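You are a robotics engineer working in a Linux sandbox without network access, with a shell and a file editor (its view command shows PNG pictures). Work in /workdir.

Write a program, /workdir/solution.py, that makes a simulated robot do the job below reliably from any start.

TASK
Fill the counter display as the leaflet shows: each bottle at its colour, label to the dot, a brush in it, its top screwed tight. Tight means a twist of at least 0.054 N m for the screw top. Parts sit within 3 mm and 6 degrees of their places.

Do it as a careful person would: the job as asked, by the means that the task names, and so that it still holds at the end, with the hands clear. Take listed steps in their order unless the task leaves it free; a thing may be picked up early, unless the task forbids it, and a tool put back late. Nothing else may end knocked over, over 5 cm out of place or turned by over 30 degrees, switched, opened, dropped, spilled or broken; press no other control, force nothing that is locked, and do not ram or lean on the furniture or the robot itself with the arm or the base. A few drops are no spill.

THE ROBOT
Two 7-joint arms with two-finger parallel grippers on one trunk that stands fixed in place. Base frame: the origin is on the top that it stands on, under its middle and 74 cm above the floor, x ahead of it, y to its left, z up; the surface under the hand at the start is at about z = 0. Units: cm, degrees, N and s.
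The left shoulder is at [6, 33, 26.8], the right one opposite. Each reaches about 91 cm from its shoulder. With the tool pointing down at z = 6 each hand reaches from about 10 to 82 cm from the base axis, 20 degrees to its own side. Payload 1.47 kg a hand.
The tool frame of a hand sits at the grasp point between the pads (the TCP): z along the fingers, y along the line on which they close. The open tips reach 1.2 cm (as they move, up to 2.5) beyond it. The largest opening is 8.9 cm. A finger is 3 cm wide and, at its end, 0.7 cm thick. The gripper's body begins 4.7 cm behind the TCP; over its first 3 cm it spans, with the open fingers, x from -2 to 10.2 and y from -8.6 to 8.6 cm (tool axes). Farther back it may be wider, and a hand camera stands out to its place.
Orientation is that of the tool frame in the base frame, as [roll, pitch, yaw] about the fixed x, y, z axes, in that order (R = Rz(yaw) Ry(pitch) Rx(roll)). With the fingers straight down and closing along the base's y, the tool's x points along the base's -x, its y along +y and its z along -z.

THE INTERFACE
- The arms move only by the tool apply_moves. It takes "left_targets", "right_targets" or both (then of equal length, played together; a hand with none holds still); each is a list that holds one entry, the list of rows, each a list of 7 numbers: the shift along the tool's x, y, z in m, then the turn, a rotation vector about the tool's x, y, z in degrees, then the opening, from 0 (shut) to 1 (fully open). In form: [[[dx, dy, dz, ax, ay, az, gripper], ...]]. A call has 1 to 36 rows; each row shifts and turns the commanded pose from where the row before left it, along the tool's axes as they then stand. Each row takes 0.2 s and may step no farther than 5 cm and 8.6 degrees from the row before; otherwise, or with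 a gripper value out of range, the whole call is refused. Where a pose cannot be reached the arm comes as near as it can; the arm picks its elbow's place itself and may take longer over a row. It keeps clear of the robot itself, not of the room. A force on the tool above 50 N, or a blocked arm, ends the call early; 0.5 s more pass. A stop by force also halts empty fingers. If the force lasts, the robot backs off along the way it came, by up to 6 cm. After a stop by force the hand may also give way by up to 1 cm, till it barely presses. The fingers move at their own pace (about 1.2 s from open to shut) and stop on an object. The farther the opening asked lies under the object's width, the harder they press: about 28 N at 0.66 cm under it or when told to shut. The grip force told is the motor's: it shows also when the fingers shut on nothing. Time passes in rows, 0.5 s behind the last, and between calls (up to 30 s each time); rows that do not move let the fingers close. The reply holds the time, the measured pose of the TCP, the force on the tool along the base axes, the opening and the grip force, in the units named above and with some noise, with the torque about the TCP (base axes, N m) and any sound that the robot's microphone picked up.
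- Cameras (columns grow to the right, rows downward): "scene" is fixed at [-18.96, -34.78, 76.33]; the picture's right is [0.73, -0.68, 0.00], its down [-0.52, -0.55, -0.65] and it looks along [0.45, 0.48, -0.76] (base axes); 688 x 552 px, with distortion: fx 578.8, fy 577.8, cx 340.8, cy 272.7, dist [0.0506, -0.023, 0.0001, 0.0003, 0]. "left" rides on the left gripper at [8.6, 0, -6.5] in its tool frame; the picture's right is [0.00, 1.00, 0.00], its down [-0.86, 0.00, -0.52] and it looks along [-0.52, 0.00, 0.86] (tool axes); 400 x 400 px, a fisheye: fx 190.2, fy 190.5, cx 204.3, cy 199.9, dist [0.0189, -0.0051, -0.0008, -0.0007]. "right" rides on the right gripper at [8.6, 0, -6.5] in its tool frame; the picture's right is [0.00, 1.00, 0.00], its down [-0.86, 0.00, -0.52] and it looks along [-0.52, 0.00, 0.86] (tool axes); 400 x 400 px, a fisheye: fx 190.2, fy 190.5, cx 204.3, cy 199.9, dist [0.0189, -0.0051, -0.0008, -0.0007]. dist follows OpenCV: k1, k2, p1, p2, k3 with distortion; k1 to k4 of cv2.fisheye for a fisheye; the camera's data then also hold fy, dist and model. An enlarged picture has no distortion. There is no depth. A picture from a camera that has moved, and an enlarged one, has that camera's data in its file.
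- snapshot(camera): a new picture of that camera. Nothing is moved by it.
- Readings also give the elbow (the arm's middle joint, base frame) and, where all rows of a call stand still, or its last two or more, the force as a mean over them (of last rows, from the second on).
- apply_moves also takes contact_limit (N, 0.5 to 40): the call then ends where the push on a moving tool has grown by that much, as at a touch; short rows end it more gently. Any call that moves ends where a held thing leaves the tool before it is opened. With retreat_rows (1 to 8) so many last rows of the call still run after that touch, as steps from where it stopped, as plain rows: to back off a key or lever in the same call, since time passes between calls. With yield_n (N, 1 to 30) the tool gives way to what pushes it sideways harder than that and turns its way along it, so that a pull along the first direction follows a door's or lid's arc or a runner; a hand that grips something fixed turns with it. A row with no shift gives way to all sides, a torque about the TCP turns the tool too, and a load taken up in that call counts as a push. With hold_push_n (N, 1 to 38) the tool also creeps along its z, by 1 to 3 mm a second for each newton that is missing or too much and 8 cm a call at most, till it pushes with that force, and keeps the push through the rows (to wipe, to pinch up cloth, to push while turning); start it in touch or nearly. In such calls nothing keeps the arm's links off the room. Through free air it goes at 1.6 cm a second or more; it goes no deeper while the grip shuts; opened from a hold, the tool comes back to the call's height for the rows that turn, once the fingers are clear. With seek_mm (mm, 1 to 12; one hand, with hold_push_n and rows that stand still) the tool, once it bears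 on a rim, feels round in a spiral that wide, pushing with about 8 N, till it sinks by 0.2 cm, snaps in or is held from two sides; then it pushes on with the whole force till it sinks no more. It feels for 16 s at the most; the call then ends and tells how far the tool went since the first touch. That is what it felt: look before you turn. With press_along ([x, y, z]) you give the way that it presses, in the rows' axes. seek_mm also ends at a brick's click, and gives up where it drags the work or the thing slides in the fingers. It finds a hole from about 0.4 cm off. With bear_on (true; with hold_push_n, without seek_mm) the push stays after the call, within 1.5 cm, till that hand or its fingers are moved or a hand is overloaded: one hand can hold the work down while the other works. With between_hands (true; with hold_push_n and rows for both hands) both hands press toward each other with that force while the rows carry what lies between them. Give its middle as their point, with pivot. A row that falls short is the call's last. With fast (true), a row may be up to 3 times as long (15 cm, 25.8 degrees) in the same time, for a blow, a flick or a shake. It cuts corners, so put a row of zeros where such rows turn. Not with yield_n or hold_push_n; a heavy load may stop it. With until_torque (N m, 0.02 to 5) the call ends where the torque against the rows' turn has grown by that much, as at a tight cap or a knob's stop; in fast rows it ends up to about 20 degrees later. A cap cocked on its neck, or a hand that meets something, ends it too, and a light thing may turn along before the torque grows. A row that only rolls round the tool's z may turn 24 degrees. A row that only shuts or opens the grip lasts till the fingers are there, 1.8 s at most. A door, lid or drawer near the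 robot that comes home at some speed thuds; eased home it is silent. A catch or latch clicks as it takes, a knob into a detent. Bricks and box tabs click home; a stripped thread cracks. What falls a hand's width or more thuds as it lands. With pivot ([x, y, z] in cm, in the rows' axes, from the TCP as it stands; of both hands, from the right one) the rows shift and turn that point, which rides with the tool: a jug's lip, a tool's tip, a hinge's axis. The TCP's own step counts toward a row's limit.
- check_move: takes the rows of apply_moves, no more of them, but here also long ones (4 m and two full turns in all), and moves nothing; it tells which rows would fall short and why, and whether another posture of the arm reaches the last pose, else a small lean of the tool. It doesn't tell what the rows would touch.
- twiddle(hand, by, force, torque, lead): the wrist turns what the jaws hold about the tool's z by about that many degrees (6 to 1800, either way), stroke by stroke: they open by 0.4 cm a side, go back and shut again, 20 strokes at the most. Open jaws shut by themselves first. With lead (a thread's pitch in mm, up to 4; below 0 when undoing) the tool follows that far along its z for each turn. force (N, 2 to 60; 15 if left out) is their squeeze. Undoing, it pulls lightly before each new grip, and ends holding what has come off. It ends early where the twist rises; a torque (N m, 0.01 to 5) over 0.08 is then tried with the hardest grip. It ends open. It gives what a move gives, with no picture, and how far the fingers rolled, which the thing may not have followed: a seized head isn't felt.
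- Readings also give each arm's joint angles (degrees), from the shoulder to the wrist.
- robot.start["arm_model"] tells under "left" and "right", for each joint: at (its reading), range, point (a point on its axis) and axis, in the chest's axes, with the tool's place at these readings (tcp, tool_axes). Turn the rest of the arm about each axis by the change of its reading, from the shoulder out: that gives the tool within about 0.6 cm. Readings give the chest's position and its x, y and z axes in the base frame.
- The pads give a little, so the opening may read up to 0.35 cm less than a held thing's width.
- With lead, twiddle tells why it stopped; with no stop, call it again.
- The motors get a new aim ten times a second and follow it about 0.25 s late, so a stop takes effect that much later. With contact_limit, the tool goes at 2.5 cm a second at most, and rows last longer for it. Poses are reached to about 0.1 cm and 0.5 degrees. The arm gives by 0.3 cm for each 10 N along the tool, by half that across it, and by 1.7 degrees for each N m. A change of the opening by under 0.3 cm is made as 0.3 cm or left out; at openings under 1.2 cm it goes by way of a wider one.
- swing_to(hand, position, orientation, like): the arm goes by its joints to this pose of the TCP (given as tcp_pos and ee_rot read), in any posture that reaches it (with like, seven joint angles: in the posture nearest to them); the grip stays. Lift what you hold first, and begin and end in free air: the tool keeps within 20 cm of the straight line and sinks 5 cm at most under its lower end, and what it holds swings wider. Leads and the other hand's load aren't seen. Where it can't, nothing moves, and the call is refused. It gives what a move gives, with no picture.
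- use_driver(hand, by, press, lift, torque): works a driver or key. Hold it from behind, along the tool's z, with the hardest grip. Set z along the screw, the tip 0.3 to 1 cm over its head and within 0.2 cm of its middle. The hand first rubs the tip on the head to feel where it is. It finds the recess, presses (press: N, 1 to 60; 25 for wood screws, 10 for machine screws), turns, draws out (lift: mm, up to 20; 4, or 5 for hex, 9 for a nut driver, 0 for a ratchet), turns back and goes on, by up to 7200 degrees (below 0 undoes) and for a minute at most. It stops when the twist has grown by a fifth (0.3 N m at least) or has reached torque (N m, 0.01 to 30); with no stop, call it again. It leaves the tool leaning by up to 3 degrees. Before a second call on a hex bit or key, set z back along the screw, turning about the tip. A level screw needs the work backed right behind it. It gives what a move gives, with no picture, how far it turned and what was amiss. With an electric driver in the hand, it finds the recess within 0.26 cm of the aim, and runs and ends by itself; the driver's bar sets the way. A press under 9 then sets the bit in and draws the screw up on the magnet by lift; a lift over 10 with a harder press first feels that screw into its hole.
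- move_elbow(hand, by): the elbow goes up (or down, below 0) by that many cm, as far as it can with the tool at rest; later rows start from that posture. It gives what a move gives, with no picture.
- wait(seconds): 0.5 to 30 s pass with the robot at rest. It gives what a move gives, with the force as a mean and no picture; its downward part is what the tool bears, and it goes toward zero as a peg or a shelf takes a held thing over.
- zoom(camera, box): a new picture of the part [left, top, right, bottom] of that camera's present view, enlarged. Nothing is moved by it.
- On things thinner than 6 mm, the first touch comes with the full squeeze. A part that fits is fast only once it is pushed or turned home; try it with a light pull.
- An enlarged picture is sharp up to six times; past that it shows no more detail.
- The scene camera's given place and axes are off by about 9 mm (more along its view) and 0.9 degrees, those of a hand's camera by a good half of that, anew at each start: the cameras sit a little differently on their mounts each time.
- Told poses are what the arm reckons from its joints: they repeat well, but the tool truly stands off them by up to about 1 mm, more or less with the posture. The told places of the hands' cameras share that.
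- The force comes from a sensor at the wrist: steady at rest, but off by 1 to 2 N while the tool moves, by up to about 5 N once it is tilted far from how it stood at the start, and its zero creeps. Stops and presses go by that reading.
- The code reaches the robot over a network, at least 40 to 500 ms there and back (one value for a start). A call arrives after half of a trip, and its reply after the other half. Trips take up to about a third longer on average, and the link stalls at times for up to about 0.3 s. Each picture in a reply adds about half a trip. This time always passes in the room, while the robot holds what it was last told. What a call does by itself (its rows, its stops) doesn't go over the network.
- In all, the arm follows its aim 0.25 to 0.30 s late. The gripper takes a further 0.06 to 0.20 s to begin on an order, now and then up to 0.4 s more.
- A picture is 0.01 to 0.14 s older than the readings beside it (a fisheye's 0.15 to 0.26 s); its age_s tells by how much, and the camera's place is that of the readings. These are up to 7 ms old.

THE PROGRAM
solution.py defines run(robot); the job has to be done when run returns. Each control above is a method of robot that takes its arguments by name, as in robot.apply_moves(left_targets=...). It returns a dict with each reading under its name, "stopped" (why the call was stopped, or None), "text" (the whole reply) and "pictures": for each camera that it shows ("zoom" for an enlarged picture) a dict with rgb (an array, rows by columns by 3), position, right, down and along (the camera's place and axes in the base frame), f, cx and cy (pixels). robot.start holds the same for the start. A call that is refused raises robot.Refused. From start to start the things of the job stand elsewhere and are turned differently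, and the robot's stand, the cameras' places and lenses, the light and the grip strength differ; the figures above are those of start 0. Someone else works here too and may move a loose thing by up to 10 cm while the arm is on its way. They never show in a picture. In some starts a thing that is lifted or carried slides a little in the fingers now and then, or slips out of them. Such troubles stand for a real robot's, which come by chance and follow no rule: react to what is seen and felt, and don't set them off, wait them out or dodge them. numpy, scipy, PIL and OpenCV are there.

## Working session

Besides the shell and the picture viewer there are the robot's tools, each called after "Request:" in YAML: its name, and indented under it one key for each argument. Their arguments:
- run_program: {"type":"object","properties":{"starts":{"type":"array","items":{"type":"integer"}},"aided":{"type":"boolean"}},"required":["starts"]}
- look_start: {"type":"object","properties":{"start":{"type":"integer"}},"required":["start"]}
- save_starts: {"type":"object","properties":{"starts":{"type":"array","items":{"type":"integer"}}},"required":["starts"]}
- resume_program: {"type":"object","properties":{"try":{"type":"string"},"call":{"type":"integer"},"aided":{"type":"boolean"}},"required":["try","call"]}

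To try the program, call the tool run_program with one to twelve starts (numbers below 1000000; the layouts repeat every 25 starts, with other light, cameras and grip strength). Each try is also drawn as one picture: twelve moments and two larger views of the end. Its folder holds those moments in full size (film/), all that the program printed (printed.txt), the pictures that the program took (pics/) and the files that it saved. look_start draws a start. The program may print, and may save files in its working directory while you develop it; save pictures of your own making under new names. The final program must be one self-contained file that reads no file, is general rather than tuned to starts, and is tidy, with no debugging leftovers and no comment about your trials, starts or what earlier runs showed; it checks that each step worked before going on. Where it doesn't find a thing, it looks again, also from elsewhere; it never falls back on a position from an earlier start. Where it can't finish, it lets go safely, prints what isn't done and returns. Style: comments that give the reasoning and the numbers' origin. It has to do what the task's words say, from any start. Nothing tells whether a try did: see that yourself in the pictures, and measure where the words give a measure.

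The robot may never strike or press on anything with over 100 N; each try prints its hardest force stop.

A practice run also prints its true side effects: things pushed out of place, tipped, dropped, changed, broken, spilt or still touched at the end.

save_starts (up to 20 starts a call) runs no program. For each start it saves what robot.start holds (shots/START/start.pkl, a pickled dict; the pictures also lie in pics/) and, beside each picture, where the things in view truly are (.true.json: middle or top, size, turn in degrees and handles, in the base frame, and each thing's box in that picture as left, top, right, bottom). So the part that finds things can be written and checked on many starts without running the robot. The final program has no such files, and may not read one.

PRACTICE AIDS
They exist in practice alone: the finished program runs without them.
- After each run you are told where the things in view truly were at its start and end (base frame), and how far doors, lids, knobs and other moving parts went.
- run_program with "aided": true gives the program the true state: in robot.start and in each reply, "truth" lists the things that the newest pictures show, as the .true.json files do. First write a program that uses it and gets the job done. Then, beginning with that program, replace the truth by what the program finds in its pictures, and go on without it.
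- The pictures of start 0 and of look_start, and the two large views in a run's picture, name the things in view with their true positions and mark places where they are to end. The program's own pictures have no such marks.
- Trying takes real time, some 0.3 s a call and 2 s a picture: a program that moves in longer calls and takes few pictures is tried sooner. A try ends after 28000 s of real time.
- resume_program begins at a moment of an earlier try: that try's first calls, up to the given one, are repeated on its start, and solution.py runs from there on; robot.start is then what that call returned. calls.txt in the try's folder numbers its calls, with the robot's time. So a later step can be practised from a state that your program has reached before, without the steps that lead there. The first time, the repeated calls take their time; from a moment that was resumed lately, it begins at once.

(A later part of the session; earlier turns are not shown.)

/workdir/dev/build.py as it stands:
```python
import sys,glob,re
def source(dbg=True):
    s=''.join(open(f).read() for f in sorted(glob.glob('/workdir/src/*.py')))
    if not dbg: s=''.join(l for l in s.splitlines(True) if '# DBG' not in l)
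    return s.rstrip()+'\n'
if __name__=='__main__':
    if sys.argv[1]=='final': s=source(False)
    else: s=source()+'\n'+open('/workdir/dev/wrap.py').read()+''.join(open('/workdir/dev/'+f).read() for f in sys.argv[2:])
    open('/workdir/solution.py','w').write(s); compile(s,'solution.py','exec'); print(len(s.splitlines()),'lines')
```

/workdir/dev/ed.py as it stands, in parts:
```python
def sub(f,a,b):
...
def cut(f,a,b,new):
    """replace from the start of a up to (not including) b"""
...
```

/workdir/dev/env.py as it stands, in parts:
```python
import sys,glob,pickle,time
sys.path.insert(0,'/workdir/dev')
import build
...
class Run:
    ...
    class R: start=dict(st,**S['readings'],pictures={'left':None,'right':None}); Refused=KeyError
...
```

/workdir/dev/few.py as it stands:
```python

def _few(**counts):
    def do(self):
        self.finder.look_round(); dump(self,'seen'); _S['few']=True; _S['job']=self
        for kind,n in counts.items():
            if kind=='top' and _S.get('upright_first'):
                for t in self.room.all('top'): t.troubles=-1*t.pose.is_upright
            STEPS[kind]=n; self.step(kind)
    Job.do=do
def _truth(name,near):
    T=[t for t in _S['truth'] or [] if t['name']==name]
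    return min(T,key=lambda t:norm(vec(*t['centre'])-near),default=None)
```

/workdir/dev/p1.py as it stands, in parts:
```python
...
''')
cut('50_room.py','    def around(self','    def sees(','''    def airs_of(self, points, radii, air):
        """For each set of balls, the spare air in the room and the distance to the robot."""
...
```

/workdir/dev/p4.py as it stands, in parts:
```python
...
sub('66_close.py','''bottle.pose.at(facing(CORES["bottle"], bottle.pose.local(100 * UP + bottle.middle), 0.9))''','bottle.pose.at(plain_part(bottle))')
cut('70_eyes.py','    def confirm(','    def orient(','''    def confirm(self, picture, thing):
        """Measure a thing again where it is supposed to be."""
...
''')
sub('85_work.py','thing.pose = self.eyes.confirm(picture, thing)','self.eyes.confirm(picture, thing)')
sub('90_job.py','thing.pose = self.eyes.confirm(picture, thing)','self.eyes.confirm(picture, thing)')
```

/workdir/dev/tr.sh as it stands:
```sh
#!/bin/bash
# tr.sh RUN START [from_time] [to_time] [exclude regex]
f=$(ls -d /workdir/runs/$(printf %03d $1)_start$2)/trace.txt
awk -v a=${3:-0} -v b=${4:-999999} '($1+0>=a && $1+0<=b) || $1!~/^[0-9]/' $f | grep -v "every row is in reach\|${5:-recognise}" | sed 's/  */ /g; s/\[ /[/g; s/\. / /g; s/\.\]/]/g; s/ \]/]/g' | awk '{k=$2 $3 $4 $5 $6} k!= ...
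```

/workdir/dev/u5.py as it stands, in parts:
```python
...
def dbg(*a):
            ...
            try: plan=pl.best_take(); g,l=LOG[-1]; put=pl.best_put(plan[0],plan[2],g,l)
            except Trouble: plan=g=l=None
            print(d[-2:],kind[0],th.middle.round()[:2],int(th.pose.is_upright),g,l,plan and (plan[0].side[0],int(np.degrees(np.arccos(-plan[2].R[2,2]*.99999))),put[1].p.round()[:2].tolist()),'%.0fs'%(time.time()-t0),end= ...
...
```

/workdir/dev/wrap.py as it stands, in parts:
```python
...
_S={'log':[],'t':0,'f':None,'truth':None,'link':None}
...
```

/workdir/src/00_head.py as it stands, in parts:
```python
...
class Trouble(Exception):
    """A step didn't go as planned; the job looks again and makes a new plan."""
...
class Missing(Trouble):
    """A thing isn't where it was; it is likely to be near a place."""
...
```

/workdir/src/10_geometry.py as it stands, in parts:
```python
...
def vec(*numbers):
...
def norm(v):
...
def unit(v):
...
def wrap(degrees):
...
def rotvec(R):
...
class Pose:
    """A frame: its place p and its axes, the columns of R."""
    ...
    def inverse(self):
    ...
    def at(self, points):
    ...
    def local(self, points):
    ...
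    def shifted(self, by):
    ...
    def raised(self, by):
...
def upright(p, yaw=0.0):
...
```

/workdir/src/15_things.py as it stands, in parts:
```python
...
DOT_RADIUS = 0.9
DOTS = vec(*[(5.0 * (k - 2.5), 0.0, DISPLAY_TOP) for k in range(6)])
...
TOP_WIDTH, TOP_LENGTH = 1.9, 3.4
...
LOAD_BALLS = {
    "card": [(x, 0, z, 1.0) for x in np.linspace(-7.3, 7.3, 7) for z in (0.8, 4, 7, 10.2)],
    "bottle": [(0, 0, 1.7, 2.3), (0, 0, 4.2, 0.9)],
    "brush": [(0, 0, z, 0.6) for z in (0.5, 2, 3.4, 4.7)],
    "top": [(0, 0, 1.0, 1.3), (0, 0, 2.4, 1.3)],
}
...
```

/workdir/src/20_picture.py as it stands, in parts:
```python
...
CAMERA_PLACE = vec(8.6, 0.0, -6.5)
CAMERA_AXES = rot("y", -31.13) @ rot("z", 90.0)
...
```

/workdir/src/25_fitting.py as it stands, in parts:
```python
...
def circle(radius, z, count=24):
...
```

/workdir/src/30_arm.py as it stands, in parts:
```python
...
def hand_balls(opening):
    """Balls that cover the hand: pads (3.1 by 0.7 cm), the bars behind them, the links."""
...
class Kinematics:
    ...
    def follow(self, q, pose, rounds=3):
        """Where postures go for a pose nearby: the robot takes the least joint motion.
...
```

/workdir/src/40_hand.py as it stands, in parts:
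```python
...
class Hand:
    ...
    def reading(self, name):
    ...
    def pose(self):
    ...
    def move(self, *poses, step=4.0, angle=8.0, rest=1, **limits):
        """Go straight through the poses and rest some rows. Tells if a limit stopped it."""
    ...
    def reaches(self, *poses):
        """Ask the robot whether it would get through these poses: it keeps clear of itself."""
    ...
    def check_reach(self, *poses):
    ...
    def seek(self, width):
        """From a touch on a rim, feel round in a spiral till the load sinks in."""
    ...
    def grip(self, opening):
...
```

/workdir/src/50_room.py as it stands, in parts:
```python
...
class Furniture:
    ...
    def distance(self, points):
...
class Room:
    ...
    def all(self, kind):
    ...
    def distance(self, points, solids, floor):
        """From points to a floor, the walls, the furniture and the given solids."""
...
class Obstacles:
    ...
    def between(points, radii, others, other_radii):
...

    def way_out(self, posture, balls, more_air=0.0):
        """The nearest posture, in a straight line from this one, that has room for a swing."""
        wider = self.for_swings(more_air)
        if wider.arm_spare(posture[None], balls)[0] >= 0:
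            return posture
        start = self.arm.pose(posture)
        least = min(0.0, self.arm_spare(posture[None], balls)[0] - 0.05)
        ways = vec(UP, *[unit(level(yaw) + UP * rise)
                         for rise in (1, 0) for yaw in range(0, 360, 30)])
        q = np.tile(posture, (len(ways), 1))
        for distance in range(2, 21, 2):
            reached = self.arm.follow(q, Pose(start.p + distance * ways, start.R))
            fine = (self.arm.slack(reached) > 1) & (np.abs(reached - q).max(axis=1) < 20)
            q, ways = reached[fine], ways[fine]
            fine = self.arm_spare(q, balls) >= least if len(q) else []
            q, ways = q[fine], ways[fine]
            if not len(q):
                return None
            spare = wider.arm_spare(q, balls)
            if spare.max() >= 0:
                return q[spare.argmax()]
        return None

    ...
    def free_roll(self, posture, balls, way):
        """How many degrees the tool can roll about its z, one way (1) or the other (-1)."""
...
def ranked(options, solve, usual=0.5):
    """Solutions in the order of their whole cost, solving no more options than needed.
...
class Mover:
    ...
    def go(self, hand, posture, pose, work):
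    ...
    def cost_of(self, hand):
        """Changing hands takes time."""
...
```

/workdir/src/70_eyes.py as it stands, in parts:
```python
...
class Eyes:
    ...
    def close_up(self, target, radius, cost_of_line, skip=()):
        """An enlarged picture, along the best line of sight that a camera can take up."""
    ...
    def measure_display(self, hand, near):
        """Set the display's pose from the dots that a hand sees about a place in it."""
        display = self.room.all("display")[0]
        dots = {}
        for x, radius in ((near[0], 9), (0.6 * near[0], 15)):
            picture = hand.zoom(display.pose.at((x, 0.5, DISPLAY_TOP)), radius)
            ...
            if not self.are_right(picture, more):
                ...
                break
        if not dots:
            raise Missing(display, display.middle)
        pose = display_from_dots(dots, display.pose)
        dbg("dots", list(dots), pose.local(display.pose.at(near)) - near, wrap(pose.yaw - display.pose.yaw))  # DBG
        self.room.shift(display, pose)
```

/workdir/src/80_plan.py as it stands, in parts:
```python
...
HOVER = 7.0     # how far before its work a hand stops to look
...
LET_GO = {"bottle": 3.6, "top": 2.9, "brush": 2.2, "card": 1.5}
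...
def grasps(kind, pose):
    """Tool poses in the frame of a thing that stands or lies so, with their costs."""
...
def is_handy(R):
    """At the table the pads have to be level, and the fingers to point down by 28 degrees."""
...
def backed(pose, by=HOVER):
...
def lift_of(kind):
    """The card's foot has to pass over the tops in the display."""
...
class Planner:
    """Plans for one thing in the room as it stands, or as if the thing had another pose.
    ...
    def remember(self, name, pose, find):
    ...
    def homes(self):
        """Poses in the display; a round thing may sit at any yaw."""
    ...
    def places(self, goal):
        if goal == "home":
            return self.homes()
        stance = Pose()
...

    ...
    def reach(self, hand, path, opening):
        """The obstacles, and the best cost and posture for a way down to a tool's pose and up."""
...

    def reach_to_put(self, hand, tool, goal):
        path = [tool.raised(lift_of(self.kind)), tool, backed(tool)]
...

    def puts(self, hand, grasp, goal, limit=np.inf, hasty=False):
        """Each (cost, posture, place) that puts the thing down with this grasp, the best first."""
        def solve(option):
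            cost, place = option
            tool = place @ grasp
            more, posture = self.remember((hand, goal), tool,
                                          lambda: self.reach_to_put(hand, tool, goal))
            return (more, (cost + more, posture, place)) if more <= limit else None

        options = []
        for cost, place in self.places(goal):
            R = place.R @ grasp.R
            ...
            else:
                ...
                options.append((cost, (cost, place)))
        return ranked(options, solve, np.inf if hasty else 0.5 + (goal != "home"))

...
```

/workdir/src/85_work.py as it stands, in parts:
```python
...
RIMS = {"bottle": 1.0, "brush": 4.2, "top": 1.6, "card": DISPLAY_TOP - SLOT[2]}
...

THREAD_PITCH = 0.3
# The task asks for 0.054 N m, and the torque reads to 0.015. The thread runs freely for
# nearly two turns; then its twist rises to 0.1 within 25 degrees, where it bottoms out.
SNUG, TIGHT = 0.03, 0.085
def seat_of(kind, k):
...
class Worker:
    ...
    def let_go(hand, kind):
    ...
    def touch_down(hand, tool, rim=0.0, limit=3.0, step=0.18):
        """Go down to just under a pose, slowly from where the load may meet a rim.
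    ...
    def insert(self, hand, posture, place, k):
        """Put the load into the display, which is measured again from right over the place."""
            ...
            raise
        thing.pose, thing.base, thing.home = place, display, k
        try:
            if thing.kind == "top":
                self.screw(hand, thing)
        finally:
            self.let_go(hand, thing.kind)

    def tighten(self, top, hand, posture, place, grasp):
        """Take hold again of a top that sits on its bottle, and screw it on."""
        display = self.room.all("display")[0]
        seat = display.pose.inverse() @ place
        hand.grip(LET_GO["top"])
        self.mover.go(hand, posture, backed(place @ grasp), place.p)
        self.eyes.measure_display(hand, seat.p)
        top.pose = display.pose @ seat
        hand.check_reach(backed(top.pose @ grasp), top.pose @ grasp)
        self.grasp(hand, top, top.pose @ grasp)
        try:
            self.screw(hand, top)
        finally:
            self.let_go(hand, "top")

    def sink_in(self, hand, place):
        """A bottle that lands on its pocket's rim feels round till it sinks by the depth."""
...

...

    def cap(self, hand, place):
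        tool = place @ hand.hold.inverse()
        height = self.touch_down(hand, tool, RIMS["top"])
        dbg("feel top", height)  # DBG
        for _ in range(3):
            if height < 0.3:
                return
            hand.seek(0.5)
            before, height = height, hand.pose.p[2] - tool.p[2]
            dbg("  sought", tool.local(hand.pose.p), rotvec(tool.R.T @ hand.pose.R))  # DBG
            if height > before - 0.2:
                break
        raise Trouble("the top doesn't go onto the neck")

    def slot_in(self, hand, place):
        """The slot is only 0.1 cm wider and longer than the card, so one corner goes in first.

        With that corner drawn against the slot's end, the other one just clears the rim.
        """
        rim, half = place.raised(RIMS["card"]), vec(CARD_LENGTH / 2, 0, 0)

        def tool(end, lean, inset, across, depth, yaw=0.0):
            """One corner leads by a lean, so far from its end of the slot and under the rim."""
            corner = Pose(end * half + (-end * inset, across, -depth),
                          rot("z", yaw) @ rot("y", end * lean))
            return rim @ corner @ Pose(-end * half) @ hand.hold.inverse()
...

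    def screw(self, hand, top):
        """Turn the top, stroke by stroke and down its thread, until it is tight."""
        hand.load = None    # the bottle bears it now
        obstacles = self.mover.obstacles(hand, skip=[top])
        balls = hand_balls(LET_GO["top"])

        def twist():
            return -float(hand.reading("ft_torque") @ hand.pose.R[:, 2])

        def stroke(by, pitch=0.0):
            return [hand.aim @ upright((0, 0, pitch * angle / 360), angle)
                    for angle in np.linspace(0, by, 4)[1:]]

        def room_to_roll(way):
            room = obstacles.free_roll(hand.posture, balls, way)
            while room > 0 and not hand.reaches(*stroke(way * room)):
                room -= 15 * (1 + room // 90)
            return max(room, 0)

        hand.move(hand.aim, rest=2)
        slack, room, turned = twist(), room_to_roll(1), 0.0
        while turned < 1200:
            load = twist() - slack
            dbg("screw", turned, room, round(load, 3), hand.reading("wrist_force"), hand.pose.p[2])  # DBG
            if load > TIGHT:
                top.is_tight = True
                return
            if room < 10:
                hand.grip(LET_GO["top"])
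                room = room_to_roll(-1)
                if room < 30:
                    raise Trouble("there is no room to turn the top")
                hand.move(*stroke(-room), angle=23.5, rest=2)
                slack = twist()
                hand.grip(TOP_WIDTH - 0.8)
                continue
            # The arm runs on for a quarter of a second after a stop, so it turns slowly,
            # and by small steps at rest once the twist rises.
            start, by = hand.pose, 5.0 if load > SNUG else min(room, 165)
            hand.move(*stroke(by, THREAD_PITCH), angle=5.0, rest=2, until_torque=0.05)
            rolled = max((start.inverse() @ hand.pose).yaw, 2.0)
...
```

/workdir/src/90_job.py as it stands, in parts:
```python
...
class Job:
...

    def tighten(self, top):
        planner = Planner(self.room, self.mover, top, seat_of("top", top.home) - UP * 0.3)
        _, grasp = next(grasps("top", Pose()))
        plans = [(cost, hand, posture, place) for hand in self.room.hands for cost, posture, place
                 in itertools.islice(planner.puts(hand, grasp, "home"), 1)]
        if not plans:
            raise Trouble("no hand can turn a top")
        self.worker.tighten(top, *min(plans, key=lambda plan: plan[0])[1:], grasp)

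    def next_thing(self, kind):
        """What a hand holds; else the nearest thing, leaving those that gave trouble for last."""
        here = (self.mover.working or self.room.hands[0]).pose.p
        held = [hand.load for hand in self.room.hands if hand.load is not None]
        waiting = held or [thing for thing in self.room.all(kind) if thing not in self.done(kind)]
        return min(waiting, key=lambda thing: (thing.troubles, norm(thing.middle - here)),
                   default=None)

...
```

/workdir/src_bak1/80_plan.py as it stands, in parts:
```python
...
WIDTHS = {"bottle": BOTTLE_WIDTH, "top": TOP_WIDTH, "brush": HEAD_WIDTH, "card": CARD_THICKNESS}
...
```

```bash
cd /workdir/dev && cat > /tmp/e.py <<'EOF'
import sys; sys.path.insert(0,'/workdir/dev')
from ed import *
cut('85_work.py','        thing.pose, thing.base, thing.home = place','    def sink_in','''        thing.pose, thing.base, thing.home = place, display, k
        self.let_go(hand, thing.kind)

    def tighten(self, top, hand, posture, place, grasp):
        """Take hold from right above of a top that sits on its bottle, and screw it on."""
        display = self.room.all("display")[0]
        seat = display.pose.inverse() @ place
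        hand.grip(LET_GO["top"])
        self.mover.go(hand, posture, backed(place @ grasp), place.p)
        self.eyes.measure_display(hand, seat.p)
        top.pose = display.pose @ seat
        hand.check_reach(backed(top.pose @ grasp), top.pose @ grasp)
        self.grasp(hand, top, top.pose @ grasp)
        hand.load = None    # the bottle bears it
        try:
            self.screw(hand, top)
        finally:
            self.let_go(hand, "top")

''')
cut('85_work.py','    def cap(self','    def slot_in','''    def cap(self, hand, place):
        """Get a top over the brush's head and onto the neck.

        The thread takes hold at once, so that lifting the top then would pull the bottle out.
        To be sure of each height, a touch on the head first tells how far the top has slid.
        """
        tool = place @ hand.hold.inverse()
        beside = tool.shifted(0.8 * tool.R[:, 1])
        hand.move(beside.raised(HOVER - 1), rest=0)
        slid = self.touch_down(hand, beside.raised(RIMS["top"])) 
        if slid < -0.4:
            raise Trouble("the top meets no brush's head")
        tool = tool.raised(slid)
        hand.move(hand.aim.raised(0.5), tool.raised(RIMS["top"] + 0.5))
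        heights = [np.inf, self.touch_down(hand, tool, RIMS["top"])]
        dbg("feel top", slid, heights[-1])  # DBG
        # It may come to rest on the head, on the neck, or with its bore's chamfer on either.
        while heights[-1] > 0.2:
            if heights[-1] > heights[-2] - 0.1:
                raise Trouble("the top doesn't go onto the neck")
            hand.seek(0.5)
            heights.append(hand.pose.p[2] - tool.p[2])
            dbg("  sought", heights[-1], tool.local(hand.pose.p), rotvec(tool.R.T @ hand.pose.R))  # DBG

''')
sub('85_work.py','slid = self.touch_down(hand, beside.raised(RIMS["top"])) ','slid = self.touch_down(hand, beside.raised(RIMS["top"]))')
cut('85_work.py','    def screw(self',None,'''    def screw(self, hand, top):
        """Turn the top, stroke by stroke, until it is tight; a light push follows the thread."""
        obstacles = self.mover.obstacles(hand, skip=[top])
        balls = hand_balls(LET_GO["top"])

        def twist():
            return -float(hand.reading("ft_torque") @ hand.pose.R[:, 2])

        def stroke(by):
            return [hand.aim @ upright((0, 0, 0), angle) for angle in np.linspace(0, by, 4)[1:]]

        def room_to_roll(way):
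            room = obstacles.free_roll(hand.posture, balls, way)
            while room > 0 and not hand.reaches(*stroke(way * room)):
                room -= 15 * (1 + room // 90)
            return max(room, 0)

        hand.move(hand.aim, rest=2)
        slack, room, turned = twist(), room_to_roll(1), 0.0
        while turned < 1000:
            load = twist() - slack
            dbg("screw", turned, room, round(load, 3), hand.reading("wrist_force"), hand.pose.p[2])  # DBG
            if load > TIGHT:
                # The twist has turned the bottle to the end of its play in the pocket.
                hand.move(*stroke(-4.0))
                top.is_tight = True
                return
            if room < 10:
                hand.grip(LET_GO["top"])
                room = room_to_roll(-1)
                if room < 30:
                    raise Trouble("there is no room to turn the top")
                hand.move(*stroke(-room), angle=23.5, rest=2)
                slack = twist()
                hand.grip(TOP_WIDTH - 0.8)
                continue
            # The arm runs on for a quarter of a second after a stop, so it turns slowly,
            # and by small steps at rest once the twist rises.
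            start, by = hand.pose, 5.0 if load > SNUG else min(room, 165)
            hand.move(*stroke(by), angle=5.0, rest=2, until_torque=0.05, hold_push_n=3)
            rolled = max((start.inverse() @ hand.pose).yaw, 2.0)
            turned, room = turned + rolled, room - rolled
        raise Trouble("the top doesn't get tight")

''')
sub('85_work.py','THREAD_PITCH = 0.3\n','')
# planner
sub('80_plan.py','''        if goal == "home":
            return self.homes()''','''        if goal in ("home", "screw"):
            return self.homes()''')
cut('80_plan.py','    def reach_to_put','    def puts','''    def reach_to_put(self, hand, grasp, place, goal):
        tool = place @ grasp
        path = [tool.raised(lift_of(self.kind)), tool, backed(tool)]
        obstacles, cost, posture = self.reach(hand, path, LET_GO[self.kind])
        if posture is not None and goal in ("home", "screw"):
            load = vec(*LOAD_BALLS[self.kind])
            if goal == "home":
                load[:, :3] = grasp.local(load[:, :3])
            balls = np.vstack([hand_balls(WIDTHS[self.kind]), load][:1 + (goal == "home")])
            seen = obstacles.dots_in_sight(self.display, path[0], balls)
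            cost += 1.0 / seen if seen else np.nan
        if np.isfinite(cost) and goal == "screw":
            # A top is screwed on by rolling the tool, best in few strokes.
            down = hand.arm.follow(posture[None], tool, 8)[0]
            back, forth = (obstacles.free_roll(down, hand_balls(LET_GO["top"]), way)
                           for way in (-1, 1))
            cost += 150 / (back + forth) - forth / 300 if back + forth >= 45 else np.nan
        return cost, posture

''')
sub('80_plan.py','''            tool = place @ grasp
            more, posture = self.remember((hand, goal), tool,
                                          lambda: self.reach_to_put(hand, tool, goal))''','''            more, posture = self.remember((hand, goal), place @ grasp,
                                          lambda: self.reach_to_put(hand, grasp, place, goal))''')
cut('80_plan.py','        options = []\n        for cost, place in self.places(goal)','        return ranked(options, solve, np.inf if hasty else 0.5 + (goal','''        options = [(cost, (cost, place)) for cost, place in self.places(goal)
                   if goal in ("home", "screw") or is_handy(place.R @ grasp.R)]
''')
sub('80_plan.py','np.inf if hasty else 0.5 + (goal != "home"))','np.inf if hasty else {"home": 0.7, "screw": -1}.get(goal, 1.5))')
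sub('50_room.py','''    def way_out(self''','''    def dots_in_sight(self, display, tool, balls):
        """How many of the display's dots the hand's camera would see well from a pose."""
        camera = Pose(tool.at(CAMERA_PLACE), tool.R @ CAMERA_AXES)
        dots = display.at(DOTS)
        ways = unit(dots - camera.p)
        dots = dots[(ways @ camera.R[:, 2] > 0.62) & (ways[:, 2] < -0.5)]
        if not len(dots):
            return 0
        ends = dots[:, None] + circle(DOT_RADIUS + 0.15, 0.1, 6)
        lines = np.linspace(ends, camera.p, 40, axis=2)[:, :, 1:-7].reshape(len(dots), -1, 3)
        past_hand = self.between(lines, np.full(lines.shape[1], 0.1), tool.at(balls[:, :3]),
                                 balls[:, 3])
        return int(np.sum((past_hand > 0) & (self.solids.distance(lines).min(axis=1) > 0)))

    def way_out(self''')
cut('90_job.py','    def tighten(self, top)','    def next_thing','''    def tighten(self, top):
        planner = Planner(self.room, self.mover, top, seat_of("top", top.home))
        _, grasp = next(grasps("top", Pose()))
        plans = [(cost + self.mover.cost_of(hand), hand, posture, place)
                 for hand in self.room.hands for cost, posture, place
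                 in itertools.islice(planner.puts(hand, grasp, "screw"), 1)]
        if not plans:
            raise Trouble("no hand can turn a top")
        dbg("TIGHTEN", [(round(p[0], 1), p[1].side, p[2].round()) for p in plans])  # DBG
        self.worker.tighten(top, *min(plans, key=lambda plan: plan[0])[1:], grasp)

''')
sub('70_eyes.py','''        if not dots:
            raise Missing(display, display.middle)
''','''        if not dots:
            hand.failed_postures.append(hand.posture)
            raise Missing(display, display.middle)
''')
sub('90_job.py','''        return min(waiting, key=lambda thing: (thing.troubles, norm(thing.middle - here)),
                   default=None)''','''        return min(waiting, default=None,
                   key=lambda thing: (thing.troubles, thing.home is None, norm(thing.middle - here)))''')
EOF
python3 /tmp/e.py; sed -i 's/except Trouble: plan=g=l=None/except (Trouble,TypeError): plan=g=l=None/; s/for kind in (.bottle.,.top.)/for kind in ("top",)/; s/^    job=load_state\(.*\)$/    job=load_state\1\n    for k,b in enumerate(room.all("bottle")): b.pose=room.all("display")[0].pose@Pose(seat_of("bottle",k))/; /for b in room.all(.bottle.): room.things.remove/d' u5.py; (timeout 400 python3 u5.py 0 2 > /tmp/a.txt 2>&1 &  timeout 400 python3 u5.py 2 5 > /tmp/b.txt 2>&1; wait); cat /tmp/a.txt /tmp/b.txt | sed 's/  */ /g; s/\. / /g; s/\.\]/]/g; s/\.0//g; s/, \[[-0-9, ]*\])/)/g; s/t[0-9] t //g; s/14 t //g'
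```

```text
[38 32] 0 home 2.3 ('r', 58) 0s | [38 32] 0 lie 3.8 ('l', 90) 2s | [26 32] 0 lie 2.3 ('r', 90) 1s | [26 32] 0 lie 2.3 ('r', 90) 1s | [16 44] 0 home 2.3 ('l', 58) 0s | [16 44] 0 lie inf ('l', 90) 1s | [32 29] 0 lie 2.3 ('l', 90) 3s | [32 29] 0 home 2.3 ('l', 58) 1s | [21 41] 0 home 2.3 ('l', 58) 1s | [21 41] 0 home 2.3 ('l', 38) 1s | [40 51] 0 None None None 0s | [40 51] 0 home 2.3 ('l', 58) 1s | 
[26 50] 0 lie 2.3 ('l', 90) 1s | [26 50] 0 lie 2.3 ('l', 90) 4s | [42 40] 0 None None None 0s | [42 40] 0 stand 2.3 ('r', 58) 1s | [30 40] 0 lie 2.3 ('l', 90) 1s | [30 40] 0 lie 2.3 ('l', 90) 1s | [21 51] 0 home 2.3 ('l', 58) 1s | [21 51] 0 home 2.3 ('l', 58) 1s | [21 45] 1 home 2.3 ('l', 38) 7s | [13 43] 1 home 2.3 ('l', 38) 5s | 
[33 26] 0 lie 2.3 ('l', 90) 3s | [33 26] 0 lie 2.3 ('l', 90) 2s | [35 40] 0 lie 2.3 ('l', 90) 2s | [35 40] 0 stand 2.3 ('r', 58) 1s | [ 2 22] 0 lie 3.8 ('r', 90) 1s | [ 2 22] 0 home 2.3 ('l', 58) 1s | [30 47] 0 home 2.3 ('l', 38) 1s | [30 47] 0 home 2.3 ('l', 58) 1s | [24 44] 0 home 2.3 ('l', 38) 1s | [24 44] 0 home 2.3 ('l', 58) 1s | [22 27] 1 home 2.3 ('r', 0) 4s | 
[31 4] 0 home 2.3 ('r', 58) 1s | [31 4] 0 home 2.3 ('l', 38) 1s | [36 9] 0 home 2.3 ('r', 38) 1s | [36 9] 0 lie 2.3 ('r', 90) 1s | [ 39 -16] 0 lie 2.3 ('l', 90) 0s | [ 39 -16] 0 lie 2.3 ('l', 90) 2s | [22 -1] 0 home 2.3 ('r', 58) 1s | [22 -1] 0 home 2.3 ('r', 58) 1s | [11 -2] 1 home 2.3 ('r', 38) 3s | [19 6] 1 home 2.3 ('r', 0) 2s | 
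[30 31] 0 lie 2.3 ('l', 90) 1s | [30 31] 0 lie 2.3 ('l', 90) 1s | [37 35] 0 lie 2.3 ('l', 90) 1s | [37 35] 0 lie 2.3 ('l', 90) 1s | [27 37] 0 lie 2.3 ('l', 90) 1s | [27 37] 0 lie 2.3 ('l', 90) 1s | [17 31] 0 home 3.8 ('l', 38) 0s | [17 31] 0 home inf ('r', 58) 0s | [28 25] 1 home 2.3 ('l', 0) 3s | [37 23] 1 home 2.3 ('l', 38) 2s | 
```

```bash
cd /workdir/dev && cat > x2.py <<'EOF'
_few(bottle=3,brush=3,top=3,card=1)
_wd=Job.withdraw
def wd(self):
    _wd(self); d=self.room.all('display')[0]
    self.eyes.close_up(d.pose.at((0,3,5)),17,lambda v: abs(v[2]-.64)*4+3+3*v@d.pose.R[:,1],self.room.things)
    report(self)
Job.withdraw=wd
EOF
cat >> few.py <<'EOF'
def report(job):
    D=_truth('counter display',vec(0,0,0))
    if not D: return
    P=upright(vec(*D['centre'])*(1,1,0),D['yaw']); d=job.room.all('display')[0].pose
    if abs(wrap(P.yaw-d.yaw))>90: P=P@upright((0,0,0),180)
    P=P@Pose((0,-3.3,0))
    for name,y in (('square bottle',3.2),('bottle brush insert',3.2),('screw top',3.2),('header card',7.42)):
        out=[]
        for t in _S['truth']:
            c=P.local(t['centre'])
            if t['name']==name and abs(c[0])<16 and -2<c[1]<9: out.append('(%.1f %.1f z%.1f y%d t%d)'%((c[0]%5-2.5) if y<5 else c[0],c[1]-y,c[2],wrap(t['yaw']-D['yaw']),t['tilt']))
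        dbg('REPORT',name,*out)
EOF
python3 build.py dev few.py x2.py
```

```text
2538 lines
```

Request:
run_program:
  starts: [9,7,14,3]
  aided: true

```text
start 9: the program ran to its end; ended at 1460 s after 806 calls; force stops 0; side effects: none; picture: runs/026_start9/film.png
truly, at the start (base frame, cm): counter display middle [26.6, 13.7, 1.1], turned -175.0 degrees; square bottle middle [9.0, 47.4, 2.5], turned -142.0 degrees; bottle brush insert middle [17.9, -3.4, 3.4], turned -98.0 degrees; square bottle middle [8.8, -16.9, 2.5], turned 126.0 degrees; bottle brush insert middle [17.4, -6.9, 3.4], turned -98.0 degrees; square bottle middle [26.7, 54.5, 2.5], turned 155.0 degrees; bottle brush insert middle [16.9, -10.4, 3.4], turned -98.0 degrees; square bottle middle [16.1, 43.0, 2.5], turned -147.0 degrees; bottle brush insert middle [21.9, -4.0, 3.4], turned -98.0 degrees; square bottle middle [37.5, 58.7, 2.5], turned -118.0 degrees; bottle brush insert middle [21.4, -7.5, 3.4], turned -98.0 degrees; square bottle middle [28.9, -23.4, 2.5], turned -4.0 degrees; bottle brush insert middle [20.9, -10.9, 3.4], turned -98.0 degrees; header card middle [37.7, -7.7, 6.1], turned -109.0 degrees; screw top middle [2.5, 21.8, 1.0], turned -158.0 degrees; screw top middle [34.9, 40.0, 1.0], turned -151.0 degrees
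truly, at the end (base frame, cm): counter display middle [26.6, 13.7, 1.1], turned -175.0 degrees; square bottle middle [9.0, 47.4, 2.5], turned -142.0 degrees; square bottle middle [34.1, 14.4, 3.7], turned -175.0 degrees; bottle brush insert middle [17.4, -6.9, 3.4], turned -98.0 degrees; square bottle middle [26.7, 54.5, 2.5], turned 155.0 degrees; bottle brush insert middle [16.9, -10.3, 3.4], turned -98.0 degrees; square bottle middle [24.1, 13.5, 3.7], turned -175.0 degrees; square bottle middle [37.5, 58.7, 2.5], turned -118.0 degrees; square bottle middle [14.6, 12.4, 4.0], turned -175.0 degrees; bottle brush insert middle [20.9, -10.9, 3.4], turned -98.0 degrees; header card middle [37.7, -7.7, 6.1], turned -109.0 degrees; screw top middle [2.5, 21.8, 1.0], turned -158.0 degrees; screw top middle [24.1, 13.5, 6.7], turned -97.0 degrees; screw top middle [21.6, 26.7, 1.7], turned -52.0 degrees; screw top middle [30.5, 47.1, 1.0], turned -75.0 degrees; screw top middle [34.1, 14.4, 6.7], turned -73.0 degrees
Traceback (most recent call last):
  File "solution.py", line 2489, in run
    try: main(robot)
         ~~~~^^^^^^^
  File "solution.py", line 2446, in run
    job.do()
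    ~~~~~~^^
  File "solution.py", line 2515, in do
    STEPS[kind]=n; self.step(kind)
                   ~~~~~~~~~^^^^^^
  File "solution.py", line 2404, in step
    self.bring(thing)
    ~~~~~~~~~~^^^^^^^
  File "solution.py", line 2334, in bring
    k = self.pocket_for(thing)
  File "solution.py", line 2326, in pocket_for
    return free[0]
           ~~~~^^^
IndexError: list index out of range

start 7: the program ran to its end; ended at 1333 s after 882 calls; force stops 0; side effects: none; picture: runs/026_start7/film.png
truly, at the start (base frame, cm): counter display middle [19.1, 8.2, 1.1], turned -88.0 degrees; bottle brush insert middle [19.7, -15.1, 3.4], turned -95.0 degrees; square bottle middle [5.2, -24.0, 2.5], turned 110.0 degrees; bottle brush insert middle [19.4, -18.6, 3.4], turned -95.0 degrees; square bottle middle [44.4, 36.7, 2.5], turned 7.0 degrees; bottle brush insert middle [19.1, -22.1, 3.4], turned -95.0 degrees; square bottle middle [19.6, 47.6, 2.5], turned -100.0 degrees; bottle brush insert middle [23.7, -15.4, 3.4], turned -95.0 degrees; square bottle middle [26.6, 55.6, 2.5], turned -54.0 degrees; bottle brush insert middle [23.4, -18.9, 3.4], turned -95.0 degrees; square bottle middle [26.9, -33.1, 2.5], turned -34.0 degrees; bottle brush insert middle [23.1, -22.4, 3.4], turned -95.0 degrees; header card middle [32.2, -12.1, 6.1], turned -87.0 degrees; screw top middle [28.3, 24.6, 1.7], turned -72.0 degrees; screw top middle [17.1, 31.0, 1.0], turned 82.0 degrees; screw top middle [37.4, 22.6, 1.7], turned -90.0 degrees
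truly, at the end (base frame, cm): counter display middle [18.5, 7.4, 1.1], turned -86.0 degrees; square bottle middle [17.7, 19.9, 3.7], turned -86.0 degrees; bottle brush insert middle [19.3, -18.6, 3.4], turned -95.0 degrees; square bottle middle [44.4, 36.7, 2.5], turned 7.0 degrees; bottle brush insert middle [19.1, -22.1, 3.4], turned -95.0 degrees; square bottle middle [18.7, 4.8, 3.7], turned -86.0 degrees; square bottle middle [26.6, 55.6, 2.5], turned -54.0 degrees; square bottle middle [19.0, -4.8, 4.0], turned -88.0 degrees; bottle brush insert middle [23.0, -22.5, 3.4], turned -95.0 degrees; header card middle [32.2, -12.1, 6.1], turned -87.0 degrees; screw top middle [17.7, 19.9, 6.7], turned -38.0 degrees; screw top middle [17.1, 31.0, 1.0], turned 82.0 degrees; screw top middle [18.5, -4.3, 7.0], turned 123.0 degrees; screw top middle [18.7, 4.8, 6.7], turned -70.0 degrees; screw top middle [29.7, 31.0, 1.0], turned 177.0 degrees; screw top middle [36.6, 35.4, 1.0], turned 144.0 degrees
Traceback (most recent call last):
  File "solution.py", line 2489, in run
    try: main(robot)
         ~~~~^^^^^^^
  File "solution.py", line 2446, in run
    job.do()
    ~~~~~~^^
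  File "solution.py", line 2515, in do
    STEPS[kind]=n; self.step(kind)
                   ~~~~~~~~~^^^^^^
  File "solution.py", line 2404, in step
    self.bring(thing)
    ~~~~~~~~~~^^^^^^^
  File "solution.py", line 2334, in bring
    k = self.pocket_for(thing)
  File "solution.py", line 2326, in pocket_for
    return free[0]
           ~~~~^^^
IndexError: list index out of range

start 14: the program ran to its end; ended at 2370 s after 1725 calls; force stops 0; side effects: none; picture: runs/026_start14/film.png
truly, at the start (base frame, cm): counter display middle [22.1, 13.4, 1.1], turned 9.0 degrees; square bottle middle [5.6, 62.4, 2.5], turned 84.0 degrees; bottle brush insert middle [22.6, 1.3, 3.4], turned -98.0 degrees; square bottle middle [12.3, -8.2, 2.5], turned -147.0 degrees; bottle brush insert middle [22.1, -2.1, 3.4], turned -98.0 degrees; square bottle middle [25.2, 55.0, 2.5], turned -147.0 degrees; bottle brush insert middle [21.6, -5.6, 3.4], turned -98.0 degrees; square bottle middle [9.4, 50.6, 2.5], turned 23.0 degrees; bottle brush insert middle [26.5, 0.8, 3.4], turned -98.0 degrees; square bottle middle [33.6, 60.5, 2.5], turned 178.0 degrees; bottle brush insert middle [26.0, -2.7, 3.4], turned -98.0 degrees; square bottle middle [25.1, -15.5, 2.5], turned -5.0 degrees; bottle brush insert middle [25.5, -6.2, 3.4], turned -98.0 degrees; header card middle [34.9, -9.4, 6.1], turned -104.0 degrees; screw top middle [31.9, 28.6, 1.0], turned 99.0 degrees; screw top middle [21.3, 41.3, 1.0], turned 96.0 degrees
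truly, at the end (base frame, cm): counter display middle [22.1, 13.4, 1.1], turned 9.0 degrees; square bottle middle [9.8, 8.9, 3.6], turned 7.0 degrees; bottle brush insert middle [11.6, 12.8, 3.5], turned -104.0 degrees; square bottle middle [12.5, 12.6, 3.6], turned -112.0 degrees; bottle brush insert middle [34.3, 15.5, 4.5], turned -77.0 degrees; square bottle middle [25.2, 55.0, 2.5], turned -147.0 degrees; bottle brush insert middle [21.5, -5.7, 3.4], turned -97.0 degrees; square bottle middle [9.4, 50.6, 2.5], turned 23.0 degrees; bottle brush insert middle [9.9, 8.0, 3.5], turned -173.0 degrees; square bottle middle [33.6, 60.5, 2.5], turned 178.0 degrees; bottle brush insert middle [25.9, -2.8, 3.4], turned -97.0 degrees; square bottle middle [34.4, 15.5, 3.7], turned 9.0 degrees; bottle brush insert middle [25.5, -6.2, 3.4], turned -97.0 degrees; header card middle [34.9, -9.4, 6.1], turned -104.0 degrees; screw top middle [13.0, -12.0, 1.7], turned -15.0 degrees; screw top middle [13.1, 0.2, 1.7], turned -60.0 degrees
Not done: 3 x top, 1 x card, as a top can't be found or brought to its place.

start 3: the program ran to its end; ended at 1460 s after 826 calls; force stops 0; side effects: none; picture: runs/026_start3/film.png
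truly, at the start (base frame, cm): counter display middle [23.5, -21.4, 1.1], turned 91.0 degrees; square bottle middle [6.8, 11.8, 2.5], turned -62.0 degrees; bottle brush insert middle [20.5, -41.5, 3.4], turned -90.0 degrees; square bottle middle [10.8, -45.5, 2.5], turned 82.0 degrees; bottle brush insert middle [20.5, -45.0, 3.4], turned -90.0 degrees; square bottle middle [38.3, -1.0, 2.5], turned 34.0 degrees; bottle brush insert middle [20.5, -48.5, 3.4], turned -90.0 degrees; square bottle middle [13.7, 15.0, 2.5], turned 54.0 degrees; bottle brush insert middle [24.5, -41.5, 3.4], turned -90.0 degrees; square bottle middle [27.5, 20.1, 2.5], turned 130.0 degrees; bottle brush insert middle [24.5, -45.0, 3.4], turned -90.0 degrees; square bottle middle [19.4, -62.5, 2.5], turned 165.0 degrees; bottle brush insert middle [24.5, -48.5, 3.4], turned -90.0 degrees; header card middle [36.0, -43.9, 6.1], turned -83.0 degrees; screw top middle [30.9, 4.0, 1.0], turned -94.0 degrees; screw top middle [10.5, -1.7, 1.7], turned -117.0 degrees
truly, at the end (base frame, cm): counter display middle [23.3, -21.4, 1.1], turned 90.0 degrees; square bottle middle [6.8, 11.8, 2.5], turned -62.0 degrees; bottle brush insert middle [23.4, -23.9, 4.5], turned -27.0 degrees; square bottle middle [23.4, -28.9, 3.7], turned 88.0 degrees; bottle brush insert middle [23.2, -8.9, 4.5], turned -28.0 degrees; square bottle middle [23.4, -23.9, 3.7], turned 89.0 degrees; bottle brush insert middle [20.5, -48.5, 3.4], turned -90.0 degrees; square bottle middle [13.7, 15.0, 2.5], turned 54.0 degrees; bottle brush insert middle [23.4, -28.9, 4.5], turned -62.0 degrees; square bottle middle [27.5, 20.1, 2.5], turned 130.0 degrees; bottle brush insert middle [24.4, -45.0, 3.4], turned -90.0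 degrees; square bottle middle [23.2, -8.9, 3.7], turned 91.0 degrees; bottle brush insert middle [24.4, -48.5, 3.4], turned -90.0 degrees; header card middle [36.0, -43.9, 6.1], turned -83.0 degrees; screw top middle [30.9, 4.0, 1.0], turned -94.0 degrees; screw top middle [23.2, -8.9, 6.7], turned -86.0 degrees
Traceback (most recent call last):
  File "solution.py", line 2489, in run
    try: main(robot)
         ~~~~^^^^^^^
  File "solution.py", line 2446, in run
    job.do()
    ~~~~~~^^
  File "solution.py", line 2515, in do
    STEPS[kind]=n; self.step(kind)
                   ~~~~~~~~~^^^^^^
  File "solution.py", line 2404, in step
    self.bring(thing)
    ~~~~~~~~~~^^^^^^^
  File "solution.py", line 2334, in bring
    k = self.pocket_for(thing)
  File "solution.py", line 2326, in pocket_for
    return free[0]
           ~~~~^^^
IndexError: list index out of range
```

```bash
cd /workdir && for s in 9 7; do echo == $s; W=150 dev/tr.sh 26 $s 0 99999 'recognise\|confirm\|dots\|marks\|found\|plan\|gripped\|mount\|block\|spots' | grep -v '^ \|^Trace' | awk '/DONE brush 3/{p=1} p' | head -64; done
```

```text
== 9
536 DONE brush 3 (array([-0.07, 0.07, -2.1]), -56.0, 0)
542 TAKE top 1 [2.44 21.73 0.95] right lean 90.0 [94 24 -0 108 0 48 -108]
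567 TEXT check_move ["right hand would fall short: row 4, 5 (row 4: the arm would meet the robot's body; short by 1.8 cm and 0.0 degrees; another post
567 TROUBLE the right arm would fall short from this posture
567 TAKE top 1 [21.61 26.75 1.7] right lean 0.03 [75 35 0 88 -0 57 -150]
571 TROUBLE there is no free way for the left arm
586 TAKE top 1 [33.14 26.03 0.95] right lean 90.0 [65 43 -0 77 0 60 80]
607 PUT lie 2.3 [31.43 1.64 0.95] [53 2 0 139 -0 39 158]
622 set down top 0.01 [-0.1 0.6 0.8]
626 TAKE top 1 [31 0 0.95] left lean 58.0 [76 26 -10 107 -16 74 -31]
655 PUT home 2.3 [34.1 14.28 5.5] [48 23 8 109 -28 102 160]
678 feel top -0.04 0.46
696 TEXT apply_moves ['the left tool went since the first touch: [-0.43, -0.42, -0.07]']
696 sought -0.05 [-0.24 -0.49 -0.28] [0.05 0.22 -1.08]
700 TIGHTEN [(np.float64(1.5), 'left', array([34., -21., -0., 149., -0., 52., 8])), (np.float64(2.1), 'right', array([59., 19., -0., 104., 0., 57., -1
716 screw 0.0 180 0.0 [-0.3 1.2 1.2] 9.18
726 screw 165.3 14.7 0.01 [-0.3 2 3.5] 9.06
728 screw 179.7 0.3 0.01 [-0.8 2 3.8] 9.05
737 screw 179.7 345 -0.0 [-0.2 1.1 1] 8.98
745 screw 344.2 180.5 0.01 [-0.3 0.8 1.2] 8.89
753 screw 509.5 15.2 0.0 [-0.7 2 3.8] 8.76
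756 screw 524.7 0.0 0.02 [-1.1 1.8 3.3] 8.75
764 screw 524.7 345 0.01 [-0.2 1.3 0.8] 8.65
772 screw 689.5 180.2 0.02 [-1.1 1.8 3.5] 8.53
774 screw 714.0 155.7 -0.01 [-0.6 1.2 0.9] 8.51
775 screw 717.9 151.8 -0.0 [-0.8 1.3 1.3] 8.51
777 screw 721.9 147.8 -0.01 [-0.5 0.9 0.9] 8.51
778 screw 725.6 144.1 -0.0 [0.2 0.8 0.6] 8.51
780 screw 729.7 140.0 -0.0 [-0.1 1 0.6] 8.5
781 screw 733.7 136.0 -0.0 [-0.2 0.9 0.9] 8.49
783 screw 737.6 132.1 0.01 [0.2 1 0.9] 8.47
784 screw 741.7 128.0 -0.0 [-0.1 0.9 0.9] 8.47
786 screw 745.7 124.0 0.0 [-0.1 0.6 0.8] 8.46
787 screw 748.5 121.2 0.0 [-0.2 1.4 0.7] 8.48
788 screw 752.3 117.4 -0.0 [-0.5 0.8 0.7] 8.47
790 screw 755.5 114.2 0.01 [-0.2 0.9 0.9] 8.46
791 screw 760.0 109.7 -0.0 [0 1.4 0.9] 8.45
793 screw 764.1 105.6 -0.0 [0 0.8 0.7] 8.45
794 screw 767.3 102.4 -0.0 [-0.4 1.1 0.8] 8.45
796 screw 770.7 99.0 0.01 [-0.2 1.2 0.5] 8.44
797 screw 773.6 96.1 -0.0 [-0.2 1.2 0.8] 8.43
798 screw 776.9 92.8 -0.0 [-0.2 1.1 0.5] 8.41
800 screw 779.9 89.8 0.01 [-0.5 0.7 0.8] 8.4
801 screw 784.1 85.6 -0.0 [0 1 0.6] 8.39
803 screw 788.6 81.1 -0.0 [0.1 1.2 0.4] 8.38
804 screw 792.5 77.2 -0.01 [-0.9 -0.1 1.2] 8.38
806 screw 796.0 73.7 0.01 [-0.1 1.3 0.8] 8.38
807 screw 799.8 69.9 0.01 [-0.5 1.2 0.8] 8.36
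808 screw 803.8 65.9 -0.0 [-0.5 1.2 0.7] 8.34
810 screw 807.1 62.6 -0.0 [-0.3 1 0.7] 8.34
811 screw 810.2 59.5 -0.0 [-0.4 1.4 0.8] 8.33
813 screw 813.5 56.2 -0.0 [-0.5 1.3 0.9] 8.33
814 screw 816.7 53.0 0.01 [0.1 1.2 0.5] 8.33
816 screw 820.5 49.2 0.0 [-0.5 0.7 1] 8.33
817 screw 823.9 45.8 -0.01 [-0.3 0.9 0.6] 8.32
818 screw 826.2 43.5 -0.0 [-0.4 0.8 0.8] 8.32
820 screw 829.6 40.1 0.01 [-0.2 1.2 0.5] 8.31
821 screw 833.4 36.3 -0.01 [-0.4 0.6 0.8] 8.31
823 screw 837.6 32.1 0.0 [-0.1 1.1 1.2] 8.31
824 screw 840.8 28.9 -0.01 [-0.9 0.8 0.9] 8.31
826 screw 844.8 24.9 0.0 [-0.3 1.1 0.8] 8.31
827 screw 849.4 20.3 0.01 [-0.7 1.3 1.4] 8.27
828 screw 852.6 17.1 -0.01 [-0.5 0.9 1] 8.27
830 screw 855.6 14.1 0.01 [-0.5 0.8 1] 8.26
== 7
633 DONE brush 3 (array([-0.12, -0.08, -2.1]), -64.0, 0)
633 TAKE top 0 [28.32 24.58 1.7] right lean 0.03 [69 35 -0 88 0 57 -81]
649 PUT home 2.3 [18.6 20.06 5.5] [77 18 -0 105 0 57 -105]
665 feel top -0.01 0.0
668 TIGHTEN [(np.float64(3.8), 'left', array([109., -98., -47., 167., -49., 106., -18])), (np.float64(0.4), 'right', array([77., 18., -0., 105., 0., 5
679 screw 0.0 300 0.0 [-1.1 1 -0.3] 9.17
689 screw 165.0 135.0 0.01 [-1.7 0 3.1] 9.05
696 screw 300.0 0.0 -0.0 [-1.4 0.3 2.6] 8.94
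704 screw 300.0 345 -0.01 [-1 0.9 0.1] 8.87
712 screw 465.0 180.0 -0.01 [-1.9 0.2 2.9] 8.75
721 screw 629.9 15.1 -0.01 [-1.4 0.1 2.8] 8.64
724 screw 644.9 0.1 -0.02 [-1.7 0.1 2.6] 8.63
731 screw 644.9 345 0.01 [-0.9 1 0.4] 8.45
735 screw 703.0 286.9 -0.01 [-1.3 0.4 1.2] 8.41
736 screw 709.2 280.7 -0.0 [-1 1 0.4] 8.37
737 screw 711.7 278.2 -0.09 [-0.7 1 0.5] 8.37
739 screw 716.0 273.9 -0.04 [0 0.4 0.8] 8.37
740 screw 721.5 268.4 0.01 [-0.6 1 0.1] 8.37
741 screw 725.7 264.2 -0.0 [-1.5 1.1 0.3] 8.36
742 screw 730.9 259.0 -0.01 [-1.5 1.3 0.2] 8.37
744 screw 735.9 254.0 -0.01 [-0.7 0.7 0.4] 8.35
745 screw 739.9 250.0 -0.0 [-0.5 0.6 0.5] 8.35
746 screw 743.5 246.4 -0.0 [-0.9 0.8 0.1] 8.35
747 screw 747.9 242.0 -0.0 [-1.1 1.3 0.2] 8.34
748 screw 752.7 237.2 -0.0 [-1.3 1.6 -0.1] 8.33
750 screw 758.0 231.9 0.02 [-0.7 1.3 0.1] 8.32
751 screw 761.4 228.5 -0.0 [-0.4 1.1 0.1] 8.32
752 screw 766.0 223.9 0.01 [-0.7 1.3 0.3] 8.32
753 screw 770.1 219.8 -0.0 [-1.5 0.6 0.5] 8.31
754 screw 774.0 215.9 0.01 [-1.5 1.7 0.4] 8.31
756 screw 777.6 212.3 -0.01 [-1.7 1.5 0.3] 8.3
757 screw 782.2 207.7 0.0 [-0.7 0.9 0.2] 8.27
758 screw 786.3 203.6 0.0 [-1 1.8 0.4] 8.27
759 screw 789.7 200.2 0.0 [-1.3 1.3 0.2] 8.29
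760 screw 793.9 196.0 0.01 [-0.8 1.3 0.1] 8.29
762 screw 798.5 191.4 0.01 [-0.9 0.9 0.2] 8.28
763 screw 802.3 187.6 0.01 [-1.4 0.8 0.7] 8.26
764 screw 806.1 183.8 0.0 [-1 1.6 0.3] 8.26
765 screw 810.1 179.8 0.0 [-1 1.5 0.5] 8.27
766 screw 815.0 174.9 0.0 [-1 1.2 0.4] 8.28
768 screw 818.9 171.0 0.01 [-1 1.6 0] 8.28
769 screw 822.59 167.31 0.0 [-1.3 1.3 0.4] 8.26
770 screw 825.99 163.91 -0.01 [-0.6 1.7 0.4] 8.27
771 screw 829.69 160.21 0.02 [-0.7 1.2 0] 8.26
772 screw 834.99 154.91 0.01 [-0.7 1.3 0] 8.25
774 screw 838.39 151.51 0.0 [-0.8 1.3 0.1] 8.25
775 screw 841.29 148.61 0.0 [-0.8 1.2 0.1] 8.26
776 screw 843.99 145.91 0.01 [-0.3 0.8 0.4] 8.26
777 screw 847.19 142.71 0.02 [-0.1 0.8 0.1] 8.26
778 screw 851.59 138.31 0.0 [-0.4 1.2 0.6] 8.26
779 screw 853.59 136.31 0.0 [-0.2 1.6 0.3] 8.26
781 screw 856.49 133.41 0.01 [-0.7 0.9 0.1] 8.26
782 screw 859.79 130.11 0.02 [-0.4 1.5 0.4] 8.28
783 screw 862.69 127.21 0.01 [-0.7 1 0.1] 8.28
784 screw 864.69 125.21 0.02 [-0.7 0.7 0] 8.27
785 screw 868.09 121.81 -0.01 [0.2 0.8 0.3] 8.27
786 screw 870.59 119.31 -0.0 [-0.1 0.9 0.6] 8.27
787 screw 872.59 117.31 -0.02 [0.1 1.3 0.4] 8.31
788 screw 876.19 113.71 0.07 [1.1 0.3 1.2] 8.36
789 TEXT apply_moves ['stopped in row 1 (right hand): the held thing left the tool; the commanded pose is now the measured one']
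789 screw 878.19 111.71 0.01 [-0.9 1.2 -0.3] 8.35
791 screw 893.19 96.71 0.02 [-0.6 0.9 0.6] 8.08
793 screw 899.99 89.91 0.01 [-0.8 0.7 0.5] 8.08
794 screw 905.19 84.71 0.01 [-0.8 0.7 0.6] 8.06
```

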